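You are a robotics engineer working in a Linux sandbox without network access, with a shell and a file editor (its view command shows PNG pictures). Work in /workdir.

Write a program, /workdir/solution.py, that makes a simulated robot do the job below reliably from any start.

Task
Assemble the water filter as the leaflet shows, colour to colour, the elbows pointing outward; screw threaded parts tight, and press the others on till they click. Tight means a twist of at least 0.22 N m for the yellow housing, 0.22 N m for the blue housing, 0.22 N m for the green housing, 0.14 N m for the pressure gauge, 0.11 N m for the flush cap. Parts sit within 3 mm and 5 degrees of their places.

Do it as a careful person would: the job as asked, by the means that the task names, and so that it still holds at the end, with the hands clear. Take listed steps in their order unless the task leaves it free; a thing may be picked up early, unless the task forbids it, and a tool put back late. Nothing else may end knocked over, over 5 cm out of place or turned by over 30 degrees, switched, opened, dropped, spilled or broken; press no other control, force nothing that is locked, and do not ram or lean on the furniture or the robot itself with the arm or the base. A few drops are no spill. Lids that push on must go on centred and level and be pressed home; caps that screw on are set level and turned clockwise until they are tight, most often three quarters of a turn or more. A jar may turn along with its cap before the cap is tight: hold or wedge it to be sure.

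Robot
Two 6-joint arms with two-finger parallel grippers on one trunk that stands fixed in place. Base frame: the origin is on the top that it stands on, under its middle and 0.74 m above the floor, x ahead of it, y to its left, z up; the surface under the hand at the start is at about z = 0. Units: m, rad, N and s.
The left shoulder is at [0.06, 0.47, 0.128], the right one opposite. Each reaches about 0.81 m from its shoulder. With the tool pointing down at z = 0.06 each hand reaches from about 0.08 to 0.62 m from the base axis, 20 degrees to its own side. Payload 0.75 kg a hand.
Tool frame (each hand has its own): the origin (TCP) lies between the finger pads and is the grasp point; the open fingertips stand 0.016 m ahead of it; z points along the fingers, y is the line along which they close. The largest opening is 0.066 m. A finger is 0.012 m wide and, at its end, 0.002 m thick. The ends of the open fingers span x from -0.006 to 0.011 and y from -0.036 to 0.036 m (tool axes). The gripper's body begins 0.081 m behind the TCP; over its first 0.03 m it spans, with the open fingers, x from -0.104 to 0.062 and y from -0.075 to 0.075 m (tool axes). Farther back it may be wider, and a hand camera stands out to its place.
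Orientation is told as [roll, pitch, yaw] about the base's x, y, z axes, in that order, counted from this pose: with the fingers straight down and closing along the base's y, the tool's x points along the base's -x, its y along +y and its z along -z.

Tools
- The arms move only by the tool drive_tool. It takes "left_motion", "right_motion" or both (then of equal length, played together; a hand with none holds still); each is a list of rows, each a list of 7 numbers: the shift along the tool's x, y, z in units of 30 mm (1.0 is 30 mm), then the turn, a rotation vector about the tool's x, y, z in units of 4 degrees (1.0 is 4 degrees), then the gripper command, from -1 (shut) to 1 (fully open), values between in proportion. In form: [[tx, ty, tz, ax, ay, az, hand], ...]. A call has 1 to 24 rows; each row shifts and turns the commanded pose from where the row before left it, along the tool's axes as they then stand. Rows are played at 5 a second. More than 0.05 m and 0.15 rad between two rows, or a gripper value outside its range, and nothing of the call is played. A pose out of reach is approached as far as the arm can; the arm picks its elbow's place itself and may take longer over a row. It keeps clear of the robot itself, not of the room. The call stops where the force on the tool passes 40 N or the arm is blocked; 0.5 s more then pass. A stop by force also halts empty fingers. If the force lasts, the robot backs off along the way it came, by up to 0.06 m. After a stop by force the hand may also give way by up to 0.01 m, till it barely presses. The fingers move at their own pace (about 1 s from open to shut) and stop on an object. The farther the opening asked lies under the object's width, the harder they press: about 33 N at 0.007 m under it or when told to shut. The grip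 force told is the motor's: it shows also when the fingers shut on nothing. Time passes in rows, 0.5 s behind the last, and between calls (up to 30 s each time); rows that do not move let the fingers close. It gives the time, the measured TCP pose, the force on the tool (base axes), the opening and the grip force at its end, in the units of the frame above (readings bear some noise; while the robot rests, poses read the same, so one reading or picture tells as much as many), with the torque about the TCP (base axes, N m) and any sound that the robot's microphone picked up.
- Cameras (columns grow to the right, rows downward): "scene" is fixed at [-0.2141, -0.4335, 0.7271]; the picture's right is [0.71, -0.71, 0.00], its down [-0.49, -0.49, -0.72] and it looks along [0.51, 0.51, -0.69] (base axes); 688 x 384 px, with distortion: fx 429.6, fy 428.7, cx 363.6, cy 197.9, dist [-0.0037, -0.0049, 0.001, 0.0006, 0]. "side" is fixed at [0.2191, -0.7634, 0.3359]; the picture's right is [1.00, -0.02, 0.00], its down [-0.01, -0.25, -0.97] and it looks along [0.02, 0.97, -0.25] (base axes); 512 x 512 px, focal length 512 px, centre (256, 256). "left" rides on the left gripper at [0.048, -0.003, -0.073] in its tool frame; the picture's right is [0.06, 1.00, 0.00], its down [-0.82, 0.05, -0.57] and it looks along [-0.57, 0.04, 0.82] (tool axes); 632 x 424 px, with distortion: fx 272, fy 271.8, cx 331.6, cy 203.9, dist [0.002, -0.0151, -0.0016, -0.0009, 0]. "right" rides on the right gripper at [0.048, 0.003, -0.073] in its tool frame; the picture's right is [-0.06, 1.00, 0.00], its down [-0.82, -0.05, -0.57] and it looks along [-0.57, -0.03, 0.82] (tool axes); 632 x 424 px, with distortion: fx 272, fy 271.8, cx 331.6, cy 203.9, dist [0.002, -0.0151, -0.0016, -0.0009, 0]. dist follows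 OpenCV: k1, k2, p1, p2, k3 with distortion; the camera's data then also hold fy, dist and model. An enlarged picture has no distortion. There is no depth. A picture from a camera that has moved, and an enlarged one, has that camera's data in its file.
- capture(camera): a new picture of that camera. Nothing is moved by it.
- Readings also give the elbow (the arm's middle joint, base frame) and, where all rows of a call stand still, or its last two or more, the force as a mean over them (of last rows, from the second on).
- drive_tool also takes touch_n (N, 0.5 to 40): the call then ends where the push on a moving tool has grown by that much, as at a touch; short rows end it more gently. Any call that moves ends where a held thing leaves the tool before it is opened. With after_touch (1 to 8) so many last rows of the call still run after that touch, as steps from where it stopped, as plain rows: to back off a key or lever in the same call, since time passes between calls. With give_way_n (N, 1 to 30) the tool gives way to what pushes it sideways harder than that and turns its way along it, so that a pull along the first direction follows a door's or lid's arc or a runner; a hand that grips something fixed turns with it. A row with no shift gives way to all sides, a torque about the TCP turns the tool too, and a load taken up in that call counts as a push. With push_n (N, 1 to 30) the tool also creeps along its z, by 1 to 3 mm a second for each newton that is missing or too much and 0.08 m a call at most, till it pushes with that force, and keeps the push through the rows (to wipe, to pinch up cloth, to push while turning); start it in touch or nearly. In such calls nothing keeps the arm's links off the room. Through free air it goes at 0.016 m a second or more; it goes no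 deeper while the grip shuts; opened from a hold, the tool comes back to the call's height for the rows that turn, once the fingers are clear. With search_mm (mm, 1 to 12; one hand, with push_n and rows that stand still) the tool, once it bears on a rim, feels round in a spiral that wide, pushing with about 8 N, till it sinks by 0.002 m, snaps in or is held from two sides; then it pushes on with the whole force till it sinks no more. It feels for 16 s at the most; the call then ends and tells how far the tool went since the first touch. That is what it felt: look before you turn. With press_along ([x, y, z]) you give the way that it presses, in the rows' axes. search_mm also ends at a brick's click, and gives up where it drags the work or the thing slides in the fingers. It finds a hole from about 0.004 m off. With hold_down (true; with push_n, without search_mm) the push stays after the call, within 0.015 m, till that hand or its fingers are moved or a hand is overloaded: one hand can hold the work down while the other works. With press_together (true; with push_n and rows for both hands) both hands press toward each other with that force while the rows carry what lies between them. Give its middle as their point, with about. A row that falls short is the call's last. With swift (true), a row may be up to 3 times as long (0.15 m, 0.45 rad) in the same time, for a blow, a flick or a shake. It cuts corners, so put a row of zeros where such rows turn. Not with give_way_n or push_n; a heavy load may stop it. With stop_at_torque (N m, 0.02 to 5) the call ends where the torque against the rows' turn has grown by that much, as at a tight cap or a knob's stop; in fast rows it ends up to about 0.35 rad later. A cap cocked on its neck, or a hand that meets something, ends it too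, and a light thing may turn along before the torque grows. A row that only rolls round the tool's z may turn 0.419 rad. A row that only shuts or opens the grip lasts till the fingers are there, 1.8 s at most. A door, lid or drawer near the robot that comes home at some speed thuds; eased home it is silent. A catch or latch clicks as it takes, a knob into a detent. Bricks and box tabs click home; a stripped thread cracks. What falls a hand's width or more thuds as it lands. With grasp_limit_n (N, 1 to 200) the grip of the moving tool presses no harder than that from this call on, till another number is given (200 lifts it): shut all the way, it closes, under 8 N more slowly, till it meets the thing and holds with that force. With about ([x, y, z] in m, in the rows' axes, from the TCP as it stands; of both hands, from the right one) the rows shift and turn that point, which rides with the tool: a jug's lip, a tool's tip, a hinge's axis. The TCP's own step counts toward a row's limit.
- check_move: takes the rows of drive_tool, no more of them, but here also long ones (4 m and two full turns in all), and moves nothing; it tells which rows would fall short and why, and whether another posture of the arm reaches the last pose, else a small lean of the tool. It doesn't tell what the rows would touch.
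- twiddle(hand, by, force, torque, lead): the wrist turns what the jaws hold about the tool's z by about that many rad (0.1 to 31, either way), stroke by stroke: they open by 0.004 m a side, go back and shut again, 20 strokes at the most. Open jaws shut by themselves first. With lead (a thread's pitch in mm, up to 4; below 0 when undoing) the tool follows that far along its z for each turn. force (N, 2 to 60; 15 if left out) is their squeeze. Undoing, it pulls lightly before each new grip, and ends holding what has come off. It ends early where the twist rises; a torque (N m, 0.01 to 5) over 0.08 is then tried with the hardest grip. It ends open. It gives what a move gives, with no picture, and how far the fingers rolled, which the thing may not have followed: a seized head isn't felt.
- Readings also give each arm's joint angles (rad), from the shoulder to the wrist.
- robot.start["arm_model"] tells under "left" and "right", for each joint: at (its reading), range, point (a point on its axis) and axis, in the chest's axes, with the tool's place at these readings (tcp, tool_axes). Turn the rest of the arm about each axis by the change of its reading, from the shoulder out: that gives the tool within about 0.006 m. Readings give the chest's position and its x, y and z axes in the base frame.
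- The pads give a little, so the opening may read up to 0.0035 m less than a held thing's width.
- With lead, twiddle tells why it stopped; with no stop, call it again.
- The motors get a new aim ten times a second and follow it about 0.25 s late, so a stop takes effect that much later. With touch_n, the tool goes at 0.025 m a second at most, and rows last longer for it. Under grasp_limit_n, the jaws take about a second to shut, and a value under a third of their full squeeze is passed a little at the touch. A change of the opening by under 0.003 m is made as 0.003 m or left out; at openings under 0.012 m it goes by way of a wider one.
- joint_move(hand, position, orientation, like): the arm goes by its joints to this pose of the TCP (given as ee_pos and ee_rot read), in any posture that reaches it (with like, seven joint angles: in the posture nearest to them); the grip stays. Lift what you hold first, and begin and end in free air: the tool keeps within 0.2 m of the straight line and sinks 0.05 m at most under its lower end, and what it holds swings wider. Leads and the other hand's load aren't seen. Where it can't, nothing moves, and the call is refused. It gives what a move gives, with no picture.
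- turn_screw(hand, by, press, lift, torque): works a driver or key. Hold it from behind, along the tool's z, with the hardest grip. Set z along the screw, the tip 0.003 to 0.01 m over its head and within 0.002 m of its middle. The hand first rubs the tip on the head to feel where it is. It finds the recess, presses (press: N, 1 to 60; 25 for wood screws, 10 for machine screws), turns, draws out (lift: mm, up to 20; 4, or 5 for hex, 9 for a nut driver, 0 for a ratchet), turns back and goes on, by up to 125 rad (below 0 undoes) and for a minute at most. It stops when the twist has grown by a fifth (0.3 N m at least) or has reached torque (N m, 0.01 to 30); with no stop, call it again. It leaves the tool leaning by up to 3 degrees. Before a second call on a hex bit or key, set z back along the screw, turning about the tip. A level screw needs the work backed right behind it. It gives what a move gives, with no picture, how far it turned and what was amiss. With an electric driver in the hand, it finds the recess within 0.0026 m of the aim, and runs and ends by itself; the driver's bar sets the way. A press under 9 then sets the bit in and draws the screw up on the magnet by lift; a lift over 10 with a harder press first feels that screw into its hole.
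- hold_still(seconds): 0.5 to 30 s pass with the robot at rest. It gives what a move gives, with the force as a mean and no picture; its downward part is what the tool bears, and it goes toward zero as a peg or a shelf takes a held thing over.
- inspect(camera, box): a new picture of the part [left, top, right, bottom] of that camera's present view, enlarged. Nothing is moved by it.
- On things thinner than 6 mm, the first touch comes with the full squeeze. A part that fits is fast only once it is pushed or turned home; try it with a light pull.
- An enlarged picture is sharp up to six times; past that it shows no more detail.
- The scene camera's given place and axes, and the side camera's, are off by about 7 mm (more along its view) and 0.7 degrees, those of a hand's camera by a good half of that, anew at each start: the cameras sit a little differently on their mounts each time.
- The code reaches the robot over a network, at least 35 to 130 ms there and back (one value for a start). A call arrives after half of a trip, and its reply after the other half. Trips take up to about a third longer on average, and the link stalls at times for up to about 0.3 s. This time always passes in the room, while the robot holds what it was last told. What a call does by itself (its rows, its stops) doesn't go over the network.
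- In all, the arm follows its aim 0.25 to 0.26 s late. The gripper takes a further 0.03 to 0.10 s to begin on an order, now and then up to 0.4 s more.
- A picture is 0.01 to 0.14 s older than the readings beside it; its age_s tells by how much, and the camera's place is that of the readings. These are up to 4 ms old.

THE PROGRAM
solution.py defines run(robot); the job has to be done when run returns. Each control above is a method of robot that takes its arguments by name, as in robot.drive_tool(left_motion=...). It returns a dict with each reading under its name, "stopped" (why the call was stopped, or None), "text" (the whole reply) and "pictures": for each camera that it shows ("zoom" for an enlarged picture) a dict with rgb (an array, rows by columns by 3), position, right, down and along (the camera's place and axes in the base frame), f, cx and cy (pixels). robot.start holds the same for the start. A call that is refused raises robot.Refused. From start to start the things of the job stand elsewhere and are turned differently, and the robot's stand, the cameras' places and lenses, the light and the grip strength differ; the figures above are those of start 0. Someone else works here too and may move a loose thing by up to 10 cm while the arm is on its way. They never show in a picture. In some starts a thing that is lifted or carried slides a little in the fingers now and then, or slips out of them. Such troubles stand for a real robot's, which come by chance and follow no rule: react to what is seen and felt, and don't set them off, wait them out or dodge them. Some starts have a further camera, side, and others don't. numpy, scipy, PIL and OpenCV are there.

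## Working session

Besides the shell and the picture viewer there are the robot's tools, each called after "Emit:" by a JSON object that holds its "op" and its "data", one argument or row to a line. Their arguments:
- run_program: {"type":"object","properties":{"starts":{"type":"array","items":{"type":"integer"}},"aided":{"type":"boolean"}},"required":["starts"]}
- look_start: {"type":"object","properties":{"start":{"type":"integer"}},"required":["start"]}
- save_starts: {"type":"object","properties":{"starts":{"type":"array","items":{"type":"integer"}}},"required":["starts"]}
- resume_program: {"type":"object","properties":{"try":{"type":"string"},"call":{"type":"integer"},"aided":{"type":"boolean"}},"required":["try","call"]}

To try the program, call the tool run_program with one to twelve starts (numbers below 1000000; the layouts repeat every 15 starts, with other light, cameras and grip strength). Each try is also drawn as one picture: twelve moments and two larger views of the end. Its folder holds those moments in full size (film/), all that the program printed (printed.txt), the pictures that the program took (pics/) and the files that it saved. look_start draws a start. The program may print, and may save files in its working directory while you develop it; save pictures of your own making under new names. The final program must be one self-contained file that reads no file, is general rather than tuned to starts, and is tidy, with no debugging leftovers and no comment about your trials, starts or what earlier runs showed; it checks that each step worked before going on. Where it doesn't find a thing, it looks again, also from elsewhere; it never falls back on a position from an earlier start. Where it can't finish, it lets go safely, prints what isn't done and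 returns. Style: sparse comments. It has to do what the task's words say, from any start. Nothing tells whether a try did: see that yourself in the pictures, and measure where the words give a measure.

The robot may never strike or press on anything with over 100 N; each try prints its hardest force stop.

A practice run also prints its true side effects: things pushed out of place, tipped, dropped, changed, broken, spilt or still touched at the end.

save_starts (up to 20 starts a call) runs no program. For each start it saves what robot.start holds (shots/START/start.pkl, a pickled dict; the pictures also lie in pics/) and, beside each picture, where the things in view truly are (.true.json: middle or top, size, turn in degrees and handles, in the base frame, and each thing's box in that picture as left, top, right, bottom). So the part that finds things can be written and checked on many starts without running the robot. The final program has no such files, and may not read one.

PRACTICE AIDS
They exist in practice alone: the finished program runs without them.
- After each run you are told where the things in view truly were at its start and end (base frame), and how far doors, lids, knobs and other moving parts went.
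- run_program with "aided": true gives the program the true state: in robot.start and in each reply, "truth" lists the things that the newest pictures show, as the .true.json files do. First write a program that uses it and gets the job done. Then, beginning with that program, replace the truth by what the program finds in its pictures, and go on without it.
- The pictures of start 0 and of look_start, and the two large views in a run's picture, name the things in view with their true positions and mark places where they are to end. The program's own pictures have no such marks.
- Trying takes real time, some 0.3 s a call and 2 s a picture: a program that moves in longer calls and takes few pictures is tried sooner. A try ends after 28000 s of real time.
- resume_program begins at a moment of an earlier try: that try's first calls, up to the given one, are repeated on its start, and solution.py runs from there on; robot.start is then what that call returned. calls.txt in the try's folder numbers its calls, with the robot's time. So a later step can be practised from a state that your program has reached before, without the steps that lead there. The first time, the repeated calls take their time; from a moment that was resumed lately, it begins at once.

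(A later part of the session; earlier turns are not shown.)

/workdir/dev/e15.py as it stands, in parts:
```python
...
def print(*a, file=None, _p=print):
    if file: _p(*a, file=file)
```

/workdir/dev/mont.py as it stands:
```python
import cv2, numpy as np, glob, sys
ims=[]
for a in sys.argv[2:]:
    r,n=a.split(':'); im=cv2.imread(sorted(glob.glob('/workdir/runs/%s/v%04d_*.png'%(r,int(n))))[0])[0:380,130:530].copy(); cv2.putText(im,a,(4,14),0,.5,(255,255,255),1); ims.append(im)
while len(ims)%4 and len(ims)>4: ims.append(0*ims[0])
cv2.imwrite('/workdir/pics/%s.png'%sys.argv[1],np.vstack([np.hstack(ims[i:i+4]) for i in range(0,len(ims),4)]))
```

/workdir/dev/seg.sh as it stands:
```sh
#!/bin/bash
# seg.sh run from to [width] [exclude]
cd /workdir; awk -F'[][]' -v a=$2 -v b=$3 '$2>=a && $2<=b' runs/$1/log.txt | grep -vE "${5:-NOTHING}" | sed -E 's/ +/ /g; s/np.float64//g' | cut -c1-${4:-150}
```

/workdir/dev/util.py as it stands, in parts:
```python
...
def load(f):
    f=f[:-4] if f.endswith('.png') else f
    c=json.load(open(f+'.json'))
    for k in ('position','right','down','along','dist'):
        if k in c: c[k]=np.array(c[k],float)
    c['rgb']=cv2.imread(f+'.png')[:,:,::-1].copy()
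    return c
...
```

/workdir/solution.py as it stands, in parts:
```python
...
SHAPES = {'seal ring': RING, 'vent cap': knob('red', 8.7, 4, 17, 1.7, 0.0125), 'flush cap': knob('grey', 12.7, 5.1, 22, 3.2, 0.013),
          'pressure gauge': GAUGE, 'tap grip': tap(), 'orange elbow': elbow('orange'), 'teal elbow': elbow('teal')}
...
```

```bash
cd /workdir && grep -E "found orange" runs/081_start73/log.txt; python3 dev/mont.py m1 081_start66:306 081_start66:308 081_start71:157 081_start71:514 081_start73:789 081_start73:791 081_start73:796 081_start73:808; sed -n 514,522p runs/081_start71/calls.txt; dev/seg.sh 081_start71 500 505 200
```

```text
[77] found orange elbow 0.59 [408. 170.   0.]
[888] found orange elbow 0.44 [238.  164.   36.5]
514 845.1 s capture
515 851.4 s drive_tool
516 854.1 s drive_tool
517 854.9 s drive_tool
518 855.7 s drive_tool
519 856.5 s drive_tool
520 857.3 s joint_move
521 858.9 s drive_tool
522 864.5 s drive_tool
[501] seated [ 0.1 0.3 0.69 0. -0. 0. ] 95 0.72 [([0.312, 0.041, 0.103], 162.0, 0)]
[501] END blue housing [([0.312, 0.041, 0.103], 162.0, 0)]
[501] saved
[501] STEP green housing
[501] direct 0.11 [(0.1, 'right', 0), (9.1, 'right', 0.15), (36.1, 'right', 0.3), (36.93, 'left', 0.3)]
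[501] plan 0.11 2.0 right 0 0.0 [312.53 -54.52 38.8 ] 0.0
```

View /workdir/pics/m1.png

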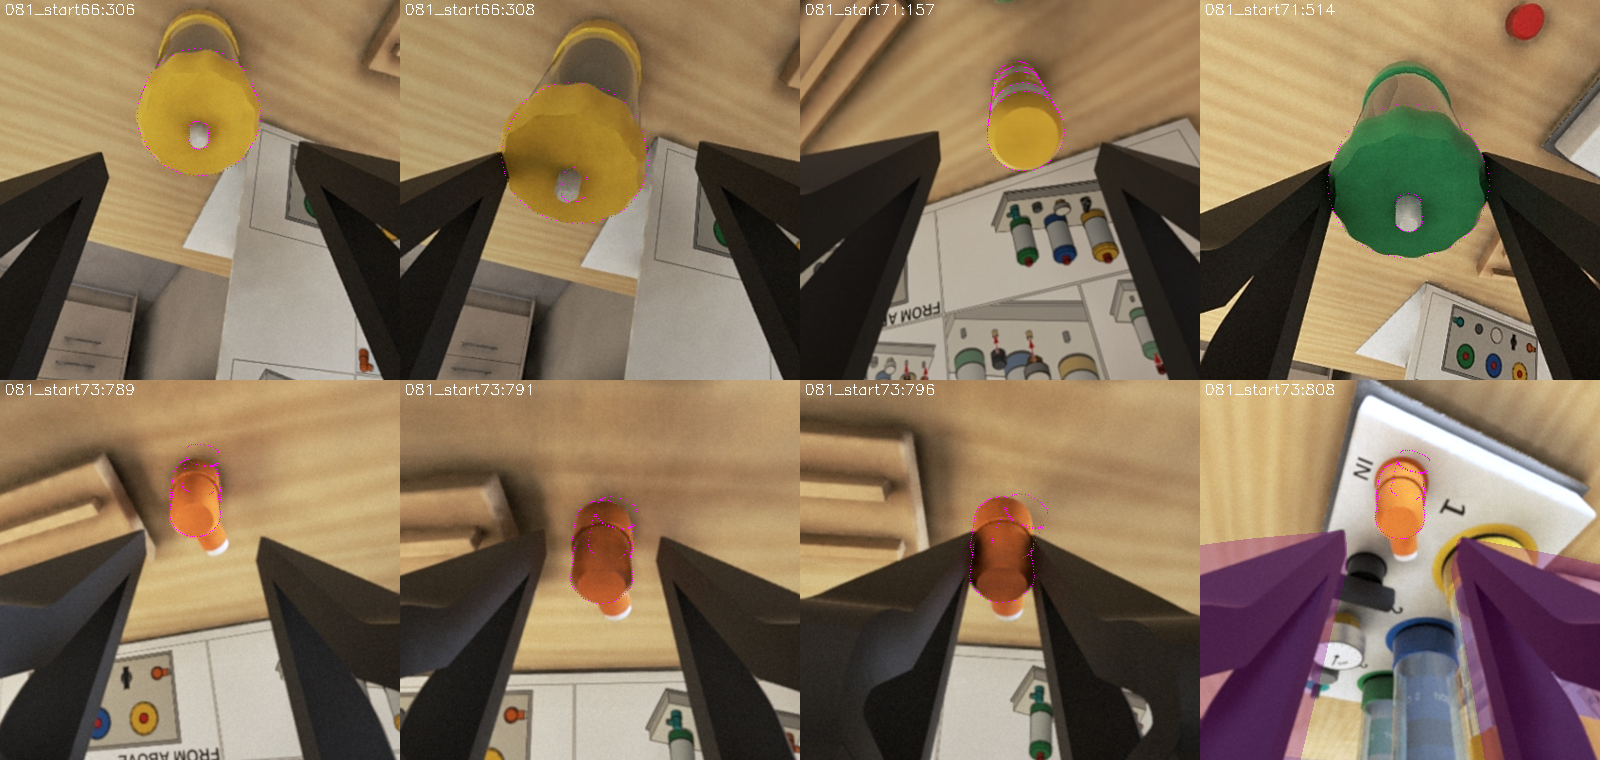

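```bash
cd /workdir && dev/seg.sh 081_start65 221 236 140; echo --- 64; dev/seg.sh 081_start64 868 935 125 "lower" | head -32; echo --- 66;  dev/seg.sh 081_start66 700 753 130 "found|stray"; grep -h "found " runs/0{79,80,81}*/log.txt | awk -F'[][]' '$2<110' | sed -E 's/^\[[0-9]+\] found //; s/ \[.*//' | awk '{s=$NF; $NF=""; if(!($0 in m)||s<m[$0]){m2[$0]=m[$0];m[$0]=s} else if(m2[$0]==""||s<m2[$0])m2[$0]=s} END{for(k in m)print k,m[k],m2[k]}' | sort
```

```text
[222] in hand [ 0.11 0.4 20.09 3.8 -9.4 0. ] 139 0.52 33 139
[223] MOVED green cartridge [0.158, -0.046, 0.158] 4 by 406.77 hand 47.08
[224] MOVED green cartridge [0.158, -0.042, 0.05] 1 by 108.07 hand 46.74
[228] in hand [ -0.98 -0.81 -0.2 12.25 -15.43 0.01] 51 0.19 51 57
[229] MOVED green cartridge [0.161, -0.048, 0.052] 8 by 4.58 hand 45.27
[231] MOVED green cartridge [0.158, -0.041, 0.05] 1 by 7.87 hand 48.41
[232] direct 0.0 [((0.0), 'right', 0), ((2.25), 'right', 0.15), ((2.25), 'left', 0.15), ((9.0), 'right', 0.3)]
[232] plan 0.0 2.0 right 0 0.0 [310.63 -46.6 36.22] 0.0
[236] see [-7.29 15.1 0.12 0. 0. -0. ] 135 0.49
--- 64
[871] direct 2.04 [(1.71, 'left', 0.15), (1.71, 'right', 0.15), (1.77, 'left', 0.3), (1.77, 'right', 0.3)]
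[871] plan 2.04 2.0 left 0.15 0.0 [244.75 37.51 34.43] 0.0
[874] see [-0.07 -0.75 -0.98 -0. -0. -0. ] 106 0.72
[876] see [-0.31 -0.06 -0.35 -0. -0. -0. ] 111 0.75
[879] at grip [-0.07 -1.05 0.69]
[880] shut 38.5 [-0.24 0. -2.03 0. 2.02 0. ]
[882] in hand [ 0. -0.02 0.01 6. -0.97 0. ] 58 0.61 58 61
[885] in hand [ -0.53 0.02 0.24 -0.68 -10.78 -0. ] 87 0.92 87 87
[885] fix [ 0.76 -0.79 -0.09 -0.59 0.22 0.03] 35 0.56
[887] in hand [-0.04 -0.05 0.13 0.82 0.05 -0. ] 76 0.8 76 78
[887] fix [ 0.12 0.59 0.01 -0.61 0. -1.33] 37 0.79
[889] touch [-0.4 -0.15 11.28] [-0.6 -3.5 9.3] [([0.239, 0.04, 0.064], -78.0, 1)]
[890] probe [-2.71 -2.46 9.76] [-0.89 -1.39 15.85] [([0.237, 0.038, 0.063], -79.0, 8)]
[892] in hand [ 0.81 -0.05 2.78 0.79 -21.04 0. ] 39 0.39 27 39
[892] fix [-0.03 -0.24 0.74 -0.28 0.08 -0.5 ] 30 0.56
[895] touch [0.21 0.07 9.31] [-1. 2.8 1.8] [([0.241, 0.041, 0.065], -78.0, 7)]
[896] probe [ 0.26 -0.83 9.32] [ 0.1 -0.12 16.23] [([0.241, 0.04, 0.065], -78.0, 7)]
[898] in hand [-0.03 -0.03 0.08 0.91 0.27 -0. ] 47 0.47 47 47
[898] fix [-0.04 0.1 -0.27 -0.09 0.18 -0.08] 24 0.46
[900] touch [ 0.21 -1.19 10.15] [-0.3 -1.9 2.6] [([0.241, 0.04, 0.066], -78.0, 7)]
[901] probe [ 0.29 -1.89 8.77] [ 0.42 -0.11 15.64] [([0.241, 0.039, 0.065], -78.0, 7)]
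[903] in hand [ 0.09 0.02 -0.13 -0.58 2.37 0. ] 36 0.36 36 36
[903] fix [-0.28 0.28 -0.01 0.04 0.25 -0.59] 36 0.64
[907] touch [1.24 0.29 9.05] [ 0.4 -2.5 5.9] [([0.242, 0.041, 0.065], -78.0, 7)]
[908] probe [ 1.26 -0.41 9.03] [ 0.43 -0.55 17.05] [([0.242, 0.041, 0.065], -79.0, 7)]
[910] in hand [ 0. -0.02 0.08 0.04 1.71 -0. ] 33 0.33 33 33
[910] fix [ 0.02 -0.26 -0. -0.05 -0.29 -0.37] 30 0.49
[912] touch [-1.06 -0.16 9.17] [0.9 0. 3.3] [([0.24, 0.041, 0.065], -79.0, 7)]
[913] probe [-1.11 -0.67 8.85] [-0.42 1.48 14.75] [([0.24, 0.041, 0.065], -79.0, 7)]
[915] in hand [-0.01 -0.04 0.04 1.08 0.12 0. ] 27 0.27 27 28
[915] fix [ 0.18 -0.11 0.18 -1.76 0.12 2.25] 46 0.74
[917] touch [ 1.16 -0.66 10.49] [0.1 0.4 2.2] [([0.242, 0.041, 0.066], -79.0, 8)]
--- 66
[701] see [-0.57 -0.06 -0.41 -0. -0. -0. ] 71 0.99
[702] lower [0.33 1.98 0.52] [ 6.19 2.47 -5.74 -9.15 3.35 15.96]
[703] lower [ 0.49 -0.19 0.97] [-3.23 -2.1 -1.12 7.79 1.77 -4.74]
[704] see [ 0.31 -0.33 -0.01 0. 0. -0. ] 60 0.87
[704] at grip [ 0.79 -0.51 0.95]
[705] shut 17.1 [-0.5 0. -0.84 -0. -2.66 0. ]
[707] in hand [-0.21 0.32 0.05 0.69 0.58 -0. ] 52 0.74 52 51
[710] in hand [ 0.11 0.06 -0.02 0.26 0.29 -0. ] 40 0.57 40 41
[710] fix [ 0.64 0.13 0.01 0.18 0.13 -0. ] 79 0.66
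[712] in hand [ 0.24 0.09 -0.08 -0.83 0.49 0. ] 36 0.51 36 38
[712] fix [-0.2 -0.26 0. 0.05 0.15 0. ] 70 0.71
[713] lower [ 5.25 -3.81 -4.76] [-10.36 2.44 9.68 -2.32 -1.92 -3.38]
[714] lower [ 1.76 -1.57 -4.58] [-2.99 8.13 -1.3 -2.86 5.57 1.42]
[715] lower [ 0.94 -0.24 -4.56] [-1. 10.62 -5.23 -1.81 5.32 1.52]
[716] lower [ 0.67 -0.28 -4.52] [-2.68 9.17 -2.26 3.65 3.58 -0.78]
[717] lower [ 0.07 -1.13 -4.41] [-1.47 -1.19 15.88 1.24 -8.18 -3.98]
[718] lower [-0.44 -1.63 -4.47] [ 0.39 -0.26 13.34 -2.91 -3.01 2.1 ]
[719] touch [ 0.57 1.31 17.55] [ 1.4 6. 14.5] [([0.312, 0.041, 0.183], -37.0, 1)]
[720] drive_tool heard: snap
[720] probe [ 0.71 1.4 15.54] [-0.9 1.28 23.81] [([0.312, 0.041, 0.182], -37.0, 0)]
[722] in hand [-0.74 -0.03 -0.57 0.22 0.04 0. ] 29 0.43 29 29
[722] fix [-0.04 -0.28 -0.01 0.05 0.17 0. ] 68 0.74
[723] lower [-0.8 -0.4 -2.82] [ 1.33 7.55 -5.82 -1.45 9.47 6.86]
[724] lower [-1.41 0.42 -3.28] [ 3.13 0.9 8.6 -1.57 -5.62 3.13]
[725] lower [-0.75 1.33 -3.24] [-0.27 10.81 -8.55 6.69 5.26 -4.12]
[726] lower [-0.74 1.73 -3.29] [ 4.45 5.41 1.05 -4.81 -5.73 5.16]
[727] lower [-1.03 0.35 -3.33] [-0.51 3.87 3.97 6.35 -1.54 -1.02]
[728] lower [-1.13 0.04 -3.31] [ 2.66 4.59 1.48 -2.39 1.81 -1.78]
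[729] touch [ 1.12 -0.11 16.17] [ 2.1 5.1 18.2] [([0.313, 0.039, 0.182], -37.0, 0)]
[730] probe [ 0.39 -0.3 11.19] [-2.89 -4.3 27.66] [([0.312, 0.04, 0.182], -23.0, 0)]
[732] in hand [-1.83 -0.19 -4.8 0.43 1.34 -0. ] 32 0.46 13 32
[732] fix [-0.34 -0.16 -0.02 0.05 0.16 0. ] 53 0.63
[733] lower [ 0.01 -0.43 -3.32] [-1.49 8.22 -4.82 2.81 7.65 1.65]
[734] lower [ 0.1 -0.4 -3.33] [ 0.03 3.1 4.56 -1.38 -1.72 -0.54]
[735] lower [ 0.07 -0.25 -3.41] [ 1.2 -1.89 14.13 -3.89 -11.33 2.4 ]
[736] lower [ 0.1 -0.3 -3.33] [ 0.12 3.55 3.77 -1.41 -1.4 -0.41]
[737] lower [ 0.07 -0.4 -3.32] [-0.73 4.32 2.4 0.75 0.48 -2.42]
[738] lower [-0. -0.4 -3.32] [ 0.1 2.97 4.78 -1.15 -1.71 -1.48]
[739] touch [-0. -0.69 16.22] [ 3.2 8.1 19.8] [([0.312, 0.039, 0.182], -23.0, 0)]
[740] probe [ 0.06 -0.74 16.04] [ 3.96 7.87 36.97] [([0.312, 0.039, 0.182], -23.0, 0)]
[742] in hand [-0.01 0.02 -0.26 1.03 0.11 -0. ] 30 0.44 30 36
[742] fix [ 0.2 -0.26 -0.02 -0.01 0.05 -0. ] 56 0.68
[743] lower [ 0.2 1.28 -3.42] [ 1.35 5.82 1.02 -1.39 -5.66 4.99]
[744] lower [-0.05 1.05 -3.43] [ 0.66 7.77 -2.7 0.89 -0.6 -8.34]
[745] lower [ 0. 0.72 -3.46] [ 2.2 6.06 -0.07 -4.24 -2.01 1.34]
[746] lower [ 0.05 0.65 -3.43] [ 0.32 6.19 -0.03 0.47 -1.64 -0.08]
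[747] lower [ 0.04 0.6 -3.37] [ 0.92 10.05 -7.77 -1.39 5.76 -0.86]
[748] lower [ 0.36 0.04 -3.54] [-0.56 5.01 2.17 0.16 -1.7 -1.04]
[749] touch [ 0.23 1.15 16.39] [-1. -4.1 31.3] [([0.312, 0.041, 0.182], -23.0, 1)]
[750] drive_tool stopped in row 3 (right hand): the force on the tool passed its limit at 40 N (the readings are from after the st
[752] TROUBLE vent cap on the blue housing the hand was stopped [([0.312, 0.041, 0.182], -23.0, 1)]
blue cartridge  0.8 0.8
blue housing  0.71 0.71
flush cap  0.71 0.75
green cartridge  0.78 0.84
green housing  0.77 0.77
orange elbow  0.52 0.59
pressure gauge  0.8 0.83
seal ring  0.43 0.44
tap grip  0.68 0.71
teal elbow  0.73 0.73
vent cap  0.47 0.48
yellow cartridge  0.71 0.79
yellow housing  0.61 0.63
```

```bash
cd /workdir && dev/seg.sh 081_start66 650 701 170 "found [^v]"; dev/seg.sh 081_start66 753 830 170 "found [^v]|lower" | head -24; echo; dev/seg.sh 081_start60 726 840 170 "found" | head -12; grep -h "found vent cap 0.[45]" runs/0{79,80,81}*/log.txt | head; python3 - <<'E'
import pickle,glob,numpy as np
s=pickle.load(open(glob.glob('/workdir/shots/*/start.pkl')[0],'rb')); print(np.round(s['arm_model']['left']['range'],2))
E
```

```text
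[699] manifold [-0.05 0.31 0. -0. 0. 1.44] 9 [-4.08 1.1 0.11 0. 0. 0. ]
[699] found vent cap 0.09 [316. 48. 157.71]
[699] found vent cap 0.7 [ 370. -242. 0.]
[699] saved
[699] STEP vent cap on the blue housing
[699] direct 0.87 [((0.0), 'left', 0), ((0.2), 'left', 0.15), ((0.78), 'left', 0.3), ((0.82), 'right', 0.3)]
[699] plan 0.87 2.0 right 0.3 0.0 [312.08 42.9 155.89] 0.0
[701] see [-0.57 -0.06 -0.41 -0. -0. -0. ] 71 0.99
[766] in hand [-0.29 0.03 0.04 0.12 -0.09 -0. ] 51 0.75 51 52
[820] manifold [0.61 0.83 0. 0. 0. 3.16] 7 [-2.08 1.1 0.11 0. 0. 0. ]
[820] stray vent cap 0.74 [ 322. -196. 0.]
[820] stray vent cap 0.46 [306. 50. 155.89]
[820] stray vent cap 0.35 [346. 144. 35.89]
[820] stray vent cap 0.46 [306. 50. 155.89]
[820] stray vent cap 0.35 [346. 144. 35.89]

[726] MOVED pressure gauge [-0.05, 0.304, 0.016] 0 by 9.22 hand 110.54
[726] see [0. 0. 0. 0. 0. 0.] 0 0.0
[726] TROUBLE pressure gauge it is not where it was [([-0.05, 0.304, 0.016], -72.0, 0)]
[772] manifold [-0.09 -0.38 0.02 -0. 0. -2.92] 9 [-3.46 -0.02 -0.42 0. 0. 0. ]
[772] stray pressure gauge 0.38 [240. -6. 36.42]
[772] stray pressure gauge 0.38 [244. 94. 36.42]
[772] stray pressure gauge 0.37 [234. 178. 36.42]
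[772] stray pressure gauge 0.32 [222. 106. 156.42]
[772] stray pressure gauge 0.3 [138. 564. 0.]
[772] stray pressure gauge 0.3 [138. 586. 0.]
[784] study [(75, 0.47), (45, 0.33), (24, 0.15), (17, 0.12), (10, 0.09)] [238.75 -12.68 55.75] 90.0 [([-0.05, 0.304, 0.016], -72.0, 0)]
[796] study [(64, 0.4), (34, 0.24), (23, 0.15), (14, 0.1), (8, 0.07)] [239.06 93.63 55.75] 90.0 [([-0.05, 0.304, 0.016], -72.0, 0)]
[77] found vent cap 0.55 [158. -82.   0.]
[82] found vent cap 0.52 [ 140. -112.    0.]
[83] found vent cap 0.55 [136. -92.   0.]
[81] found vent cap 0.57 [144. -98.   0.]
[82] found vent cap 0.48 [ 182. -160.    0.]
[85] found vent cap 0.57 [ 198. -198.    0.]
[85] found vent cap 0.54 [ 192. -156.    0.]
[77] found vent cap 0.53 [ 144. -152.    0.]
[77] found vent cap 0.53 [ 314. -162.    0.]
[77] found vent cap 0.47 [136. -92.   0.]
[[-3.05  3.05]
 [-1.82  1.22]
 [ 0.    0.  ]
 [ 0.03  3.11]
 [-3.05  3.05]
 [-1.83  2.2 ]
 [-3.05  3.05]]
```

View /workdir/runs/081_start60/film.png

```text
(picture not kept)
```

```bash
cd /workdir/dev && cat vv.py | head -8; cat > t7.py <<'E'
import sys,glob,pickle,re; sys.path.insert(0,'/workdir')
import solution as lib
from solution import *
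class Rob:
    def check_move(s,**k): return {'text':''}
class U(pickle.Unpickler):
    def persistent_load(s,p): return Rob() if p[0]=='spy' else getattr(lib,p[1]) if p[0]=='cls' else SHAPES[p[1]]
def state(path): return U(open(path if path[0]=='/' else '/workdir/runs/'+path,'rb')).load()[1][0]
if __name__=='__main__':
  for run in sys.argv[1:]:
    fs=sorted(glob.glob('/workdir/runs/%s/state_*.pkl'%run),key=lambda f:int(re.findall(r'(\d+).pkl',f)[0]))
    print(run)
    for f in fs[::2][:7]:
        j=state(f); print('  ',f.split('_')[-1],*['mean %s half %s'%(np.round(a.leads.mean(0)*1000).astype(int),np.round(np.diff(a.leads,axis=0)[0]*500).astype(int)) for a in j.bench.arms])
E
python3 t7.py 081_start64 081_start66 081_start71
```

```text
from sv import *
def loadv(f):
    d=pickle.load(open(f,'rb')); v=mkview(d); return v,d['part'],Pose(d['pp'],d['pR']),d
def crop(v,sh,pose,items=(),scale=4,half=60):
    c=v.project(pose(Z*sh.height*(.9 if sh.height>.11 else .5))); c=np.clip(c,half,v.size-half)
    return show(v,items,scale,(c[0]-half,c[1]-half,c[0]+half,c[1]+half))
081_start64
   82.pkl mean [ 0  3 -6 -1 -2  0] half [ 3 12  7  4  3  4] mean [ 0  4 -7  0 -3  0] half [ 2 12  8  4  5  3]
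   122.pkl mean [ -2  14 -13   2   0   2] half [ 2 13  7  4  3  4] mean [ 1 14 -9  0  0  1] half [ 2 12  8  4  5  4]
   166.pkl mean [  0  14 -13   1  -1  -2] half [ 2 13  8  4  4  3] mean [ 1 10 -7 -4 -2  7] half [ 2 12  7  4  4  3]
   243.pkl mean [-2 12 -9  0 -2  0] half [ 2 13  8  4  4  3] mean [  1  13 -15   1   0   2] half [ 1 13  8  4  4  3]
   411.pkl mean [ -4  12 -17   3   7   6] half [ 2 13  9  4  3  4] mean [ 4  9 -3  2 -1  6] half [ 0 14  9  4  2  2]
   502.pkl mean [ 5  1  1 -3 -7  3] half [ 2 13  8  4  4  4] mean [  0  15 -12  -5   3   4] half [ 1 15 10  4  4  3]
   550.pkl mean [ 2  4  0 -1 -5  0] half [ 2 13  8  3  4  4] mean [-2  9 -7  0 -2  0] half [ 1 14 10  4  4  2]
081_start66
   87.pkl mean [-1  4 -8 -2  0 -4] half [ 1 12  6  4  4  3] mean [-3  8 -8 -3  1 -7] half [ 3 14  8  4  4  3]
   155.pkl mean [-1  4  3 -1 -5 -1] half [ 1 13  7  4  4  3] mean [-3  5 -5 -2 -3 -7] half [ 3 13  8  4  4  3]
   207.pkl mean [-4  8 -7  3  0 -4] half [ 1 13  7  4  3  3] mean [-5 12 -8  1 -3 -1] half [ 3 14  7  4  4  4]
   304.pkl mean [ -2  15 -14   1   0  -4] half [ 1 13  7  4  4  2] mean [ 0  6 -3  1 -1  4] half [ 3 15  7  4  3  4]
   447.pkl mean [ -5   8 -10   1  -1  -4] half [ 3 13  7  4  3  4] mean [-1 13 -9 -3  0  1] half [ 2 14  8  5  4  3]
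   573.pkl mean [ 2  9 -4  4 -5  3] half [ 2 14  9  4  4  3] mean [  7   7 -15   3   4   2] half [ 2 13  7  5  4  4]
   699.pkl mean [ 7  1  2 -6 -7  6] half [ 3 13  8  4  4  3] mean [ 1 10 -8  1  0 -6] half [ 3 12 10  4  5  4]
081_start71
   86.pkl mean [ 0  9 -8 -1  1 -3] half [ 3 11  5  4  4  5] mean [ -1  10 -13   0   2  -3] half [ 1 14  9  4  4  3]
   129.pkl mean [-1  9  0  2 -6 -4] half [ 3 11  6  4  4  5] mean [  2   7 -12   0  -1   2] half [ 1 14  9  4  4  4]
   246.pkl mean [ -1  24 -34   4  15  -1] half [ 2 12  6  4  5  3] mean [  4  12 -11   1  -2   2] half [ 1 14  9  4  4  3]
   295.pkl mean [ -3   8 -13   1  -2  -4] half [ 1 13  8  4  6  4] mean [  4  12 -11   1  -2   2] half [ 1 14  9  4  4  3]
   428.pkl mean [-1  8 -1  3 -6  1] half [ 1 12  7  4  6  3] mean [  5  10 -18   1   4   6] half [ 0 14 10  4  4  3]
   588.pkl mean [-2 10 -8  1  1  1] half [ 2 11  8  4  4  3] mean [ 3  7 -6  1  0  0] half [ 3 12  7  4  3  4]
   730.pkl mean [ -4   7 -18  -5   2   2] half [ 1 12  6  4  4  3] mean [ -4   9 -11   0   2  -1] half [ 3 12  7  4  4  4]
```

```bash
cd /workdir && ls && wc -l src/*.py && cat src/10_base.py src/20_arm.py
```

```text
__pycache__
dev
log.txt
pics
runs
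shots
solution.py
src
src_v043
src_v050
src_v059
src_v066
src_v071
src_v079
start0
  100 src/10_base.py
  236 src/20_arm.py
  263 src/30_vision.py
  223 src/40_parts.py
   80 src/50_space.py
   61 src/55_survey.py
  254 src/60_bench.py
  203 src/70_plan.py
  412 src/80_job.py
    8 src/90_run.py
 1840 total
"""Assembles the water filter: seal rings, cartridges, housings, vent caps, gauge and flush cap, tap grip and elbows."""
import cv2
import numpy as np
from scipy.spatial import ConvexHull
from scipy.spatial.transform import Rotation

X, Y, Z = np.eye(3)
DOWN = np.diag([-1.0, 1.0, -1.0])
SIDES = {'left': 1, 'right': -1}
MAX_OPEN = 0.066
TIP = 0.016
PAD = 0.010 * Z


class Trouble(Exception):
    """A step that did not work."""


class Unreachable(Trouble):
    """A place that the hand does not get to."""


def norm(v):
    return float(np.linalg.norm(v))


def first_item(pair):
    return pair[0]


def unit(v):
    return v / np.maximum(np.linalg.norm(v, axis=-1, keepdims=True), 1e-12)


def turn(vector):
    return cv2.Rodrigues(np.asarray(vector, float))[0]


def unturn(matrix):
    return Rotation.from_matrix(matrix).as_rotvec()


def wrap(angle, period=2 * np.pi):
    return (angle + period / 2) % period - period / 2


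def heading(angle):
    angle = np.asarray(angle, float)
    return np.stack([np.cos(angle), np.sin(angle), 0 * angle], -1)


def bearing(v):
    return float(np.arctan2(v[1], v[0]))


def lattice(xs, ys, zs):
    return np.stack(np.meshgrid(xs, ys, zs, indexing='ij'), -1).reshape(-1, 3).astype(float)


def circles(radius, heights, count=14):
    return np.concatenate([radius * heading(np.arange(count) * 2 * np.pi / count) + Z * z for z in heights])


class Pose:
    """A rigid frame: position p, axes in the columns of R."""

    def __init__(self, p=(0, 0, 0), R=np.eye(3)):
        self.p, self.R = np.array(p, float), np.array(R, float)

    def __matmul__(self, other):
        return Pose(self(other.p), self.R @ other.R)

    def __call__(self, points):
        return np.asarray(points, float) @ self.R.T + self.p

    @property
    def inv(self):
        return Pose(-self.R.T @ self.p, self.R.T)

    @property
    def tilt(self):
        return float(np.arccos(np.clip(self.R[2, 2], -1, 1)))

    def moved(self, shift):
        return Pose(self.p + shift, self.R)

    def nudged(self, twist):
        return Pose(self.p + twist[:3], turn(twist[3:]) @ self.R)

    def minus(self, other):
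        return np.r_[self.p - other.p, unturn(self.R @ other.R.T)]

    def spun(self, centre, vector):
        spin = turn(vector)
        return Pose(centre + spin @ (self.p - centre), spin @ self.R)


def tool_axes(yaw, lean=0.0):
    """Fingers down, the camera's far side toward yaw; lean swings the fingertips that way."""
    return turn(Z * yaw) @ turn(-Y * lean) @ DOWN


class Chain:
    """Kinematics of one arm: base yaw, shoulder, elbow and a three-axis wrist."""
    USED = [0, 1, 3, 4, 5, 6]

    def __init__(self, model, chest):
        points = np.array(model['point'])[self.USED] + chest
        upper = points[2] - points[1]
        self.shoulder, self.range = points[1], np.array(model['range'])[self.USED]
        self.spin = np.sign(model['axis'][0][2])
        self.upper, self.fore, self.hand = norm(upper), norm(points[4] - points[2]), norm(model['tcp'] + chest - points[4])
        self.bend = np.arctan2(upper @ heading(self.spin * model['at'][0]), upper[2]) - model['at'][1]

    def links(self, q):
        """The tool's pose, each joint's axis and a point on it."""
        base = turn(Z * self.spin * q[0])
        fore = base @ turn(Y * (q[1] + q[2]))
        roll = fore @ turn(Z * self.spin * q[3])
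        hand = roll @ turn(Y * q[4]) @ turn(Z * self.spin * q[5])
        elbow = self.shoulder + self.upper * base @ [np.sin(q[1] + self.bend), 0, np.cos(q[1] + self.bend)]
        wrist = elbow + self.fore * fore[:, 2]
        axes = [self.spin * Z, base[:, 1], base[:, 1], self.spin * fore[:, 2], roll[:, 1], self.spin * hand[:, 2]]
        return Pose(wrist + self.hand * hand[:, 2], hand), np.array(axes), np.array([self.shoulder] * 2 + [elbow] + [wrist] * 3)

    def pose(self, q):
        return self.links(q)[0]

    def jacobian(self, q, point=None):
        tool, axes, points = self.links(q)
        return np.r_[np.cross(axes, (tool.p if point is None else point) - points).T, axes.T]

    def solve(self, goal):
        span = goal.p - self.hand * goal.R[:, 2] - self.shoulder
        fold = np.arccos(np.clip((span @ span - self.upper ** 2 - self.fore ** 2) / (2 * self.upper * self.fore), -1, 1))
        pitch = np.arctan2(norm(span[:2]), span[2]) - np.arctan2(self.fore * np.sin(fold), self.upper + self.fore * np.cos(fold))
        M = (turn(Z * bearing(span)) @ turn(Y * (pitch + fold))).T @ goal.R
        return np.array([self.spin * bearing(span), pitch - self.bend, fold + self.bend, self.spin * np.arctan2(M[1, 2], M[0, 2]),
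                         np.arccos(np.clip(M[2, 2], -1, 1)), self.spin * np.arctan2(M[2, 1], -M[2, 0])])

    def stretch(self, q):
        return self.upper * np.sin(q[1] + self.bend) + self.fore * np.sin(q[1] + q[2])

    def slack(self, q):
        """How far the joints are from their stops and from singular postures."""
        return min((q - self.range[:, 0]).min() - 0.1, (self.range[:, 1] - q).min() - 0.1, q[2] - 0.55, q[4] - 0.3, 4 * (self.stretch(q) - 0.08))


class Arm:
    """Drives one hand to true poses, allowing for joint offsets, sag and friction."""
    FRICTION = np.array([2.5, 13, 7, 3, 3.3, 2.8]) * 1e-3
    STIFFNESS = np.array([43, 265, 227, 10, 37, 10.0])

    def __init__(self, robot, side):
        self.robot, self.side, self.sign = robot, side, SIDES[side]
        self.chain = Chain(robot.start['arm_model'][side], np.array(robot.start['chest position']))
        self.offsets = np.zeros(6)
        self.white = self.partner = None
        self.fix = np.zeros(6)
        self.width, self.heard = MAX_OPEN, ''
        self.read(robot.start)
        self.mount = self.told.inv @ View(robot.start['pictures'][side]).pose
        self.start_over()

    def start_over(self):
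        self.leads = np.array([-self.FRICTION, self.FRICTION])
        self.reset_aim()

    def read(self, reply):
        self.reply = reply
        self.told = Pose(reply[self.side + '_ee_pos'], Rotation.from_euler('xyz', reply[self.side + '_ee_rot']).as_matrix() @ DOWN)
        self.q = self.chain.solve(self.told)
        self.opening = reply[self.side + '_opening']
        self.heard += str(reply.get('heard', ''))

    def tool_at(self, q):
        return self.chain.pose(q + self.offsets).nudged(self.fix)

    def joints_for(self, goal):
        return self.chain.solve(goal.nudged(-self.fix)) - self.offsets

    @property
    def tool(self):
        return self.tool_at(self.q)

    @property
    def force(self):
        return np.array(self.reply.get(self.side + '_mean force', self.reply[self.side + '_ft_force']))

    def sag(self, q):
        return np.array([0, -0.06 * self.chain.stretch(q), 0, 0, 0, 0])

    def row(self, shift=(0, 0, 0), spin=(0, 0, 0)):
        grip = np.clip(2 * self.width / MAX_OPEN - 1, -1, 1)
        return [float(v) for v in (*np.divide(shift, 0.03), *np.degrees(spin) / 4, grip)]

    def command(self, aims, rest=0, **options):
        """Sends the joints' aims as rows; False if the arm fell short or stopped at a torque."""
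        rows, last = [], self.chain.pose(self.aim)
        for aim in aims:
            step = last.inv @ self.chain.pose(aim)
            count = 1 + int(max(norm(step.p) / 0.045, norm(unturn(step.R)) / 0.14))
            for part in np.linspace(self.aim, aim, count + 1)[1:]:
                step, last = last.inv @ self.chain.pose(part), self.chain.pose(part)
                rows.append(self.row(step.p, unturn(step.R)))
            self.aim = aim
        rows += [self.row()] * rest
        return all(self.drive(rows[i:i + 24], **options) for i in range(0, len(rows), 24))

    def drive(self, rows, **options):
        reply = self.robot.drive_tool(**{self.side + '_motion': rows}, **options)
        self.read(reply)
        if not reply['stopped'] and 'out of reach' not in reply['text']:
            return True
        self.reset_aim()
        if reply['stopped'] and 'torque grew' not in reply['stopped']:
            # Such a stop also resets the commanded pose of the other arm.
            self.partner.read(self.reply)
            self.partner.reset_aim()
            raise Trouble('the hand was stopped')
        return False

    def allows(self, pose):
        """Whether the robot comes down to a pose, with a little to spare, or stops short of its own body."""
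        pose = pose.moved(0.002 * (unit((self.chain.shoulder - pose.p) * [1, 1, 0]) - Z))
        high, low = self.joints_for(Pose((*pose.p[:2], 0.17), pose.R)), self.joints_for(pose)
        poses = [self.chain.pose(q) for q in (*np.linspace(self.aim, high, 5), low + self.sag(low) + self.leads.mean(0))]
        steps = [a.inv @ b for a, b in zip(poses, poses[1:])]
        rows = [self.row(step.p, unturn(step.R)) for step in steps]
        return 'fall short' not in self.robot.check_move(**{self.side + '_motion': rows})['text']

    def reset_aim(self):
        """Rows are relative, so the commanded pose is set anew wherever it is not known."""
        self.aim = self.q + self.sag(self.q) + self.leads.mean(0)
        if self.aim[2] < 0.4:
            # With the wrist at its stop, an all but straight elbow can only fold the right way.
            self.aim += (0.45 - self.aim[2]) * np.array([0, -0.6, 1, 0, 0, 0])
            self.aim[4] = self.chain.range[4, 1] - 0.03
        pose = self.chain.pose(self.aim)
        angles = Rotation.from_matrix(pose.R @ DOWN).as_euler('xyz')
        self.read(self.robot.joint_move(hand=self.side, position=pose.p.tolist(), orientation=angles.tolist(),
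                                        like=np.insert(self.aim, 2, 0).tolist()))

    def follow(self, way, touching=False, **options):
        """Runs the joints through the given places, each led by its friction and sag."""
        aims, last, run = [], self.q, np.zeros(6)
        self.leads = np.clip(self.leads, -0.06, 0.06)
        lead = np.clip(self.aim - self.q - self.sag(self.q), *self.leads)
        for q in way:
            step, last = q - last, q
            run = np.where(step * run < 0, step, run + step)
            lead = np.where(np.abs(step) > 3e-4, np.where(step > 0, self.leads[1], self.leads[0]), lead)
            aims.append(q + self.sag(q) + lead)
        if not self.command(aims, **options):
            return False
        if not touching and self.chain.stretch(last) > 0.15:
            short = last - self.q
            self.leads += short * np.where(np.abs(short) > 0.012, 0.8, np.clip(np.abs(run) / 0.02, 0, 0.4))
            self.leads[(run > 0).astype(int), np.arange(6)] += 0.15 * np.clip(short, -0.004, 0.004) * (np.abs(run) > 0.02)
        return True

    def give(self, q, point):
        """How far to aim the joints beyond their places for each newton that a point of the tool is to press down."""
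        return -self.chain.jacobian(q, self.chain.pose(q)(point))[2] / self.STIFFNESS

    def push(self, q, point, force):
        lead = self.give(q, point)
        sliding = np.clip(lead / 2e-4, -1, 1) * np.diff(self.leads, axis=0)[0] / 2
        return self.command([q + self.sag(q) + self.leads.mean(0) + sliding + lead * force], rest=2)

    def relax(self):
        self.command([self.q + self.sag(self.q) + self.leads.mean(0)])

    def line(self, goal, pace=0.025, start=None):
        start = start or self.tool
        gap = goal.minus(start)
        count = int(np.ceil(max(1, norm(gap[:3]) / pace, norm(gap[3:]) / 0.1)))
        return [self.joints_for(start.nudged(gap * part)) for part in np.linspace(0, 1, count + 1)[1:]]

    def swing(self, start, end):
        """A way that is straight in the joints."""
        count = 1 + int(np.abs(end - start).max() / 0.11)
        while True:
            way = np.linspace(start, end, count + 1)
            poses = [self.chain.pose(q) for q in way]
            longest = max(max(norm(a.p - b.p) / 0.033, norm(a.R - b.R) / 0.16) for a, b in zip(poses, poses[1:]))
            if longest <= 1:
                return list(way[1:])
            count = int(count * longest) + 1

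    def within_reach(self, pose, pivot):
        """Leans a pose about a point until the arm reaches it; None if it never does."""
        axis = unit(np.cross(pose.p - self.chain.shoulder, Z))
        for angle in np.arange(0, 0.9, 0.06):
            leaning = pose.spun(pivot, axis * angle)
            if self.chain.slack(self.joints_for(leaning)) > 0:
                return leaning
        return None

    def move(self, goal, pace=0.025, **options):
        self.follow(self.line(goal, pace), **options)

    def lower(self, goal, point, tolerance=0.0006, rise=0.01):
        """Comes down to a pose, each joint from the same side, until a point of the tool is on it."""
        q = self.joints_for(goal)
        up = self.joints_for(goal.moved(Z * rise)) - q
        up = np.copysign(np.maximum(np.abs(up), rise * np.array([0.9, 1.2, 1.2, 1.5, 1.5, 1.2])), np.where(np.abs(up) < 1e-3, 1, up))
        for attempt in range(6):
            if not self.follow(self.line(self.tool_at(q + up), 0.012) + [q + up * part for part in (1, 0.6, 0.25, 0)], touching=True):
                up = up / 3
                continue
            miss = goal(point) - self.tool(point)
            log('      lower', miss * 1000, (q - self.q) * 1000)
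            if norm(miss[:2]) < tolerance * (1 + 0.15 * attempt) and abs(miss[2]) < 0.001 + tolerance:
                return True
            if attempt and miss[2] < -0.011:
                self.start_over()
                raise Trouble('something is in the way')
            self.leads += np.clip(q - self.q, -0.008, 0.008) * (0.5 if attempt else 0.9)
        return False

    def sink(self, point, height):
        """Goes on down after lowering, with the joints' leads as they are, until a point of the tool is at a height."""
        for _ in range(3):
            gap = self.tool(point)[2] - height
            if gap > 0.001:
                self.command([self.aim + self.joints_for(self.tool.moved(-Z * gap)) - self.q], rest=1)

    @property
    def twist(self):
        """The clockwise torque that the hand puts on what it holds."""
        return self.reply[self.side + '_torque'][2]

    def jaws(self, width, limit=200):
        self.width = width
        self.drive([self.row()], grasp_limit_n=limit)
```

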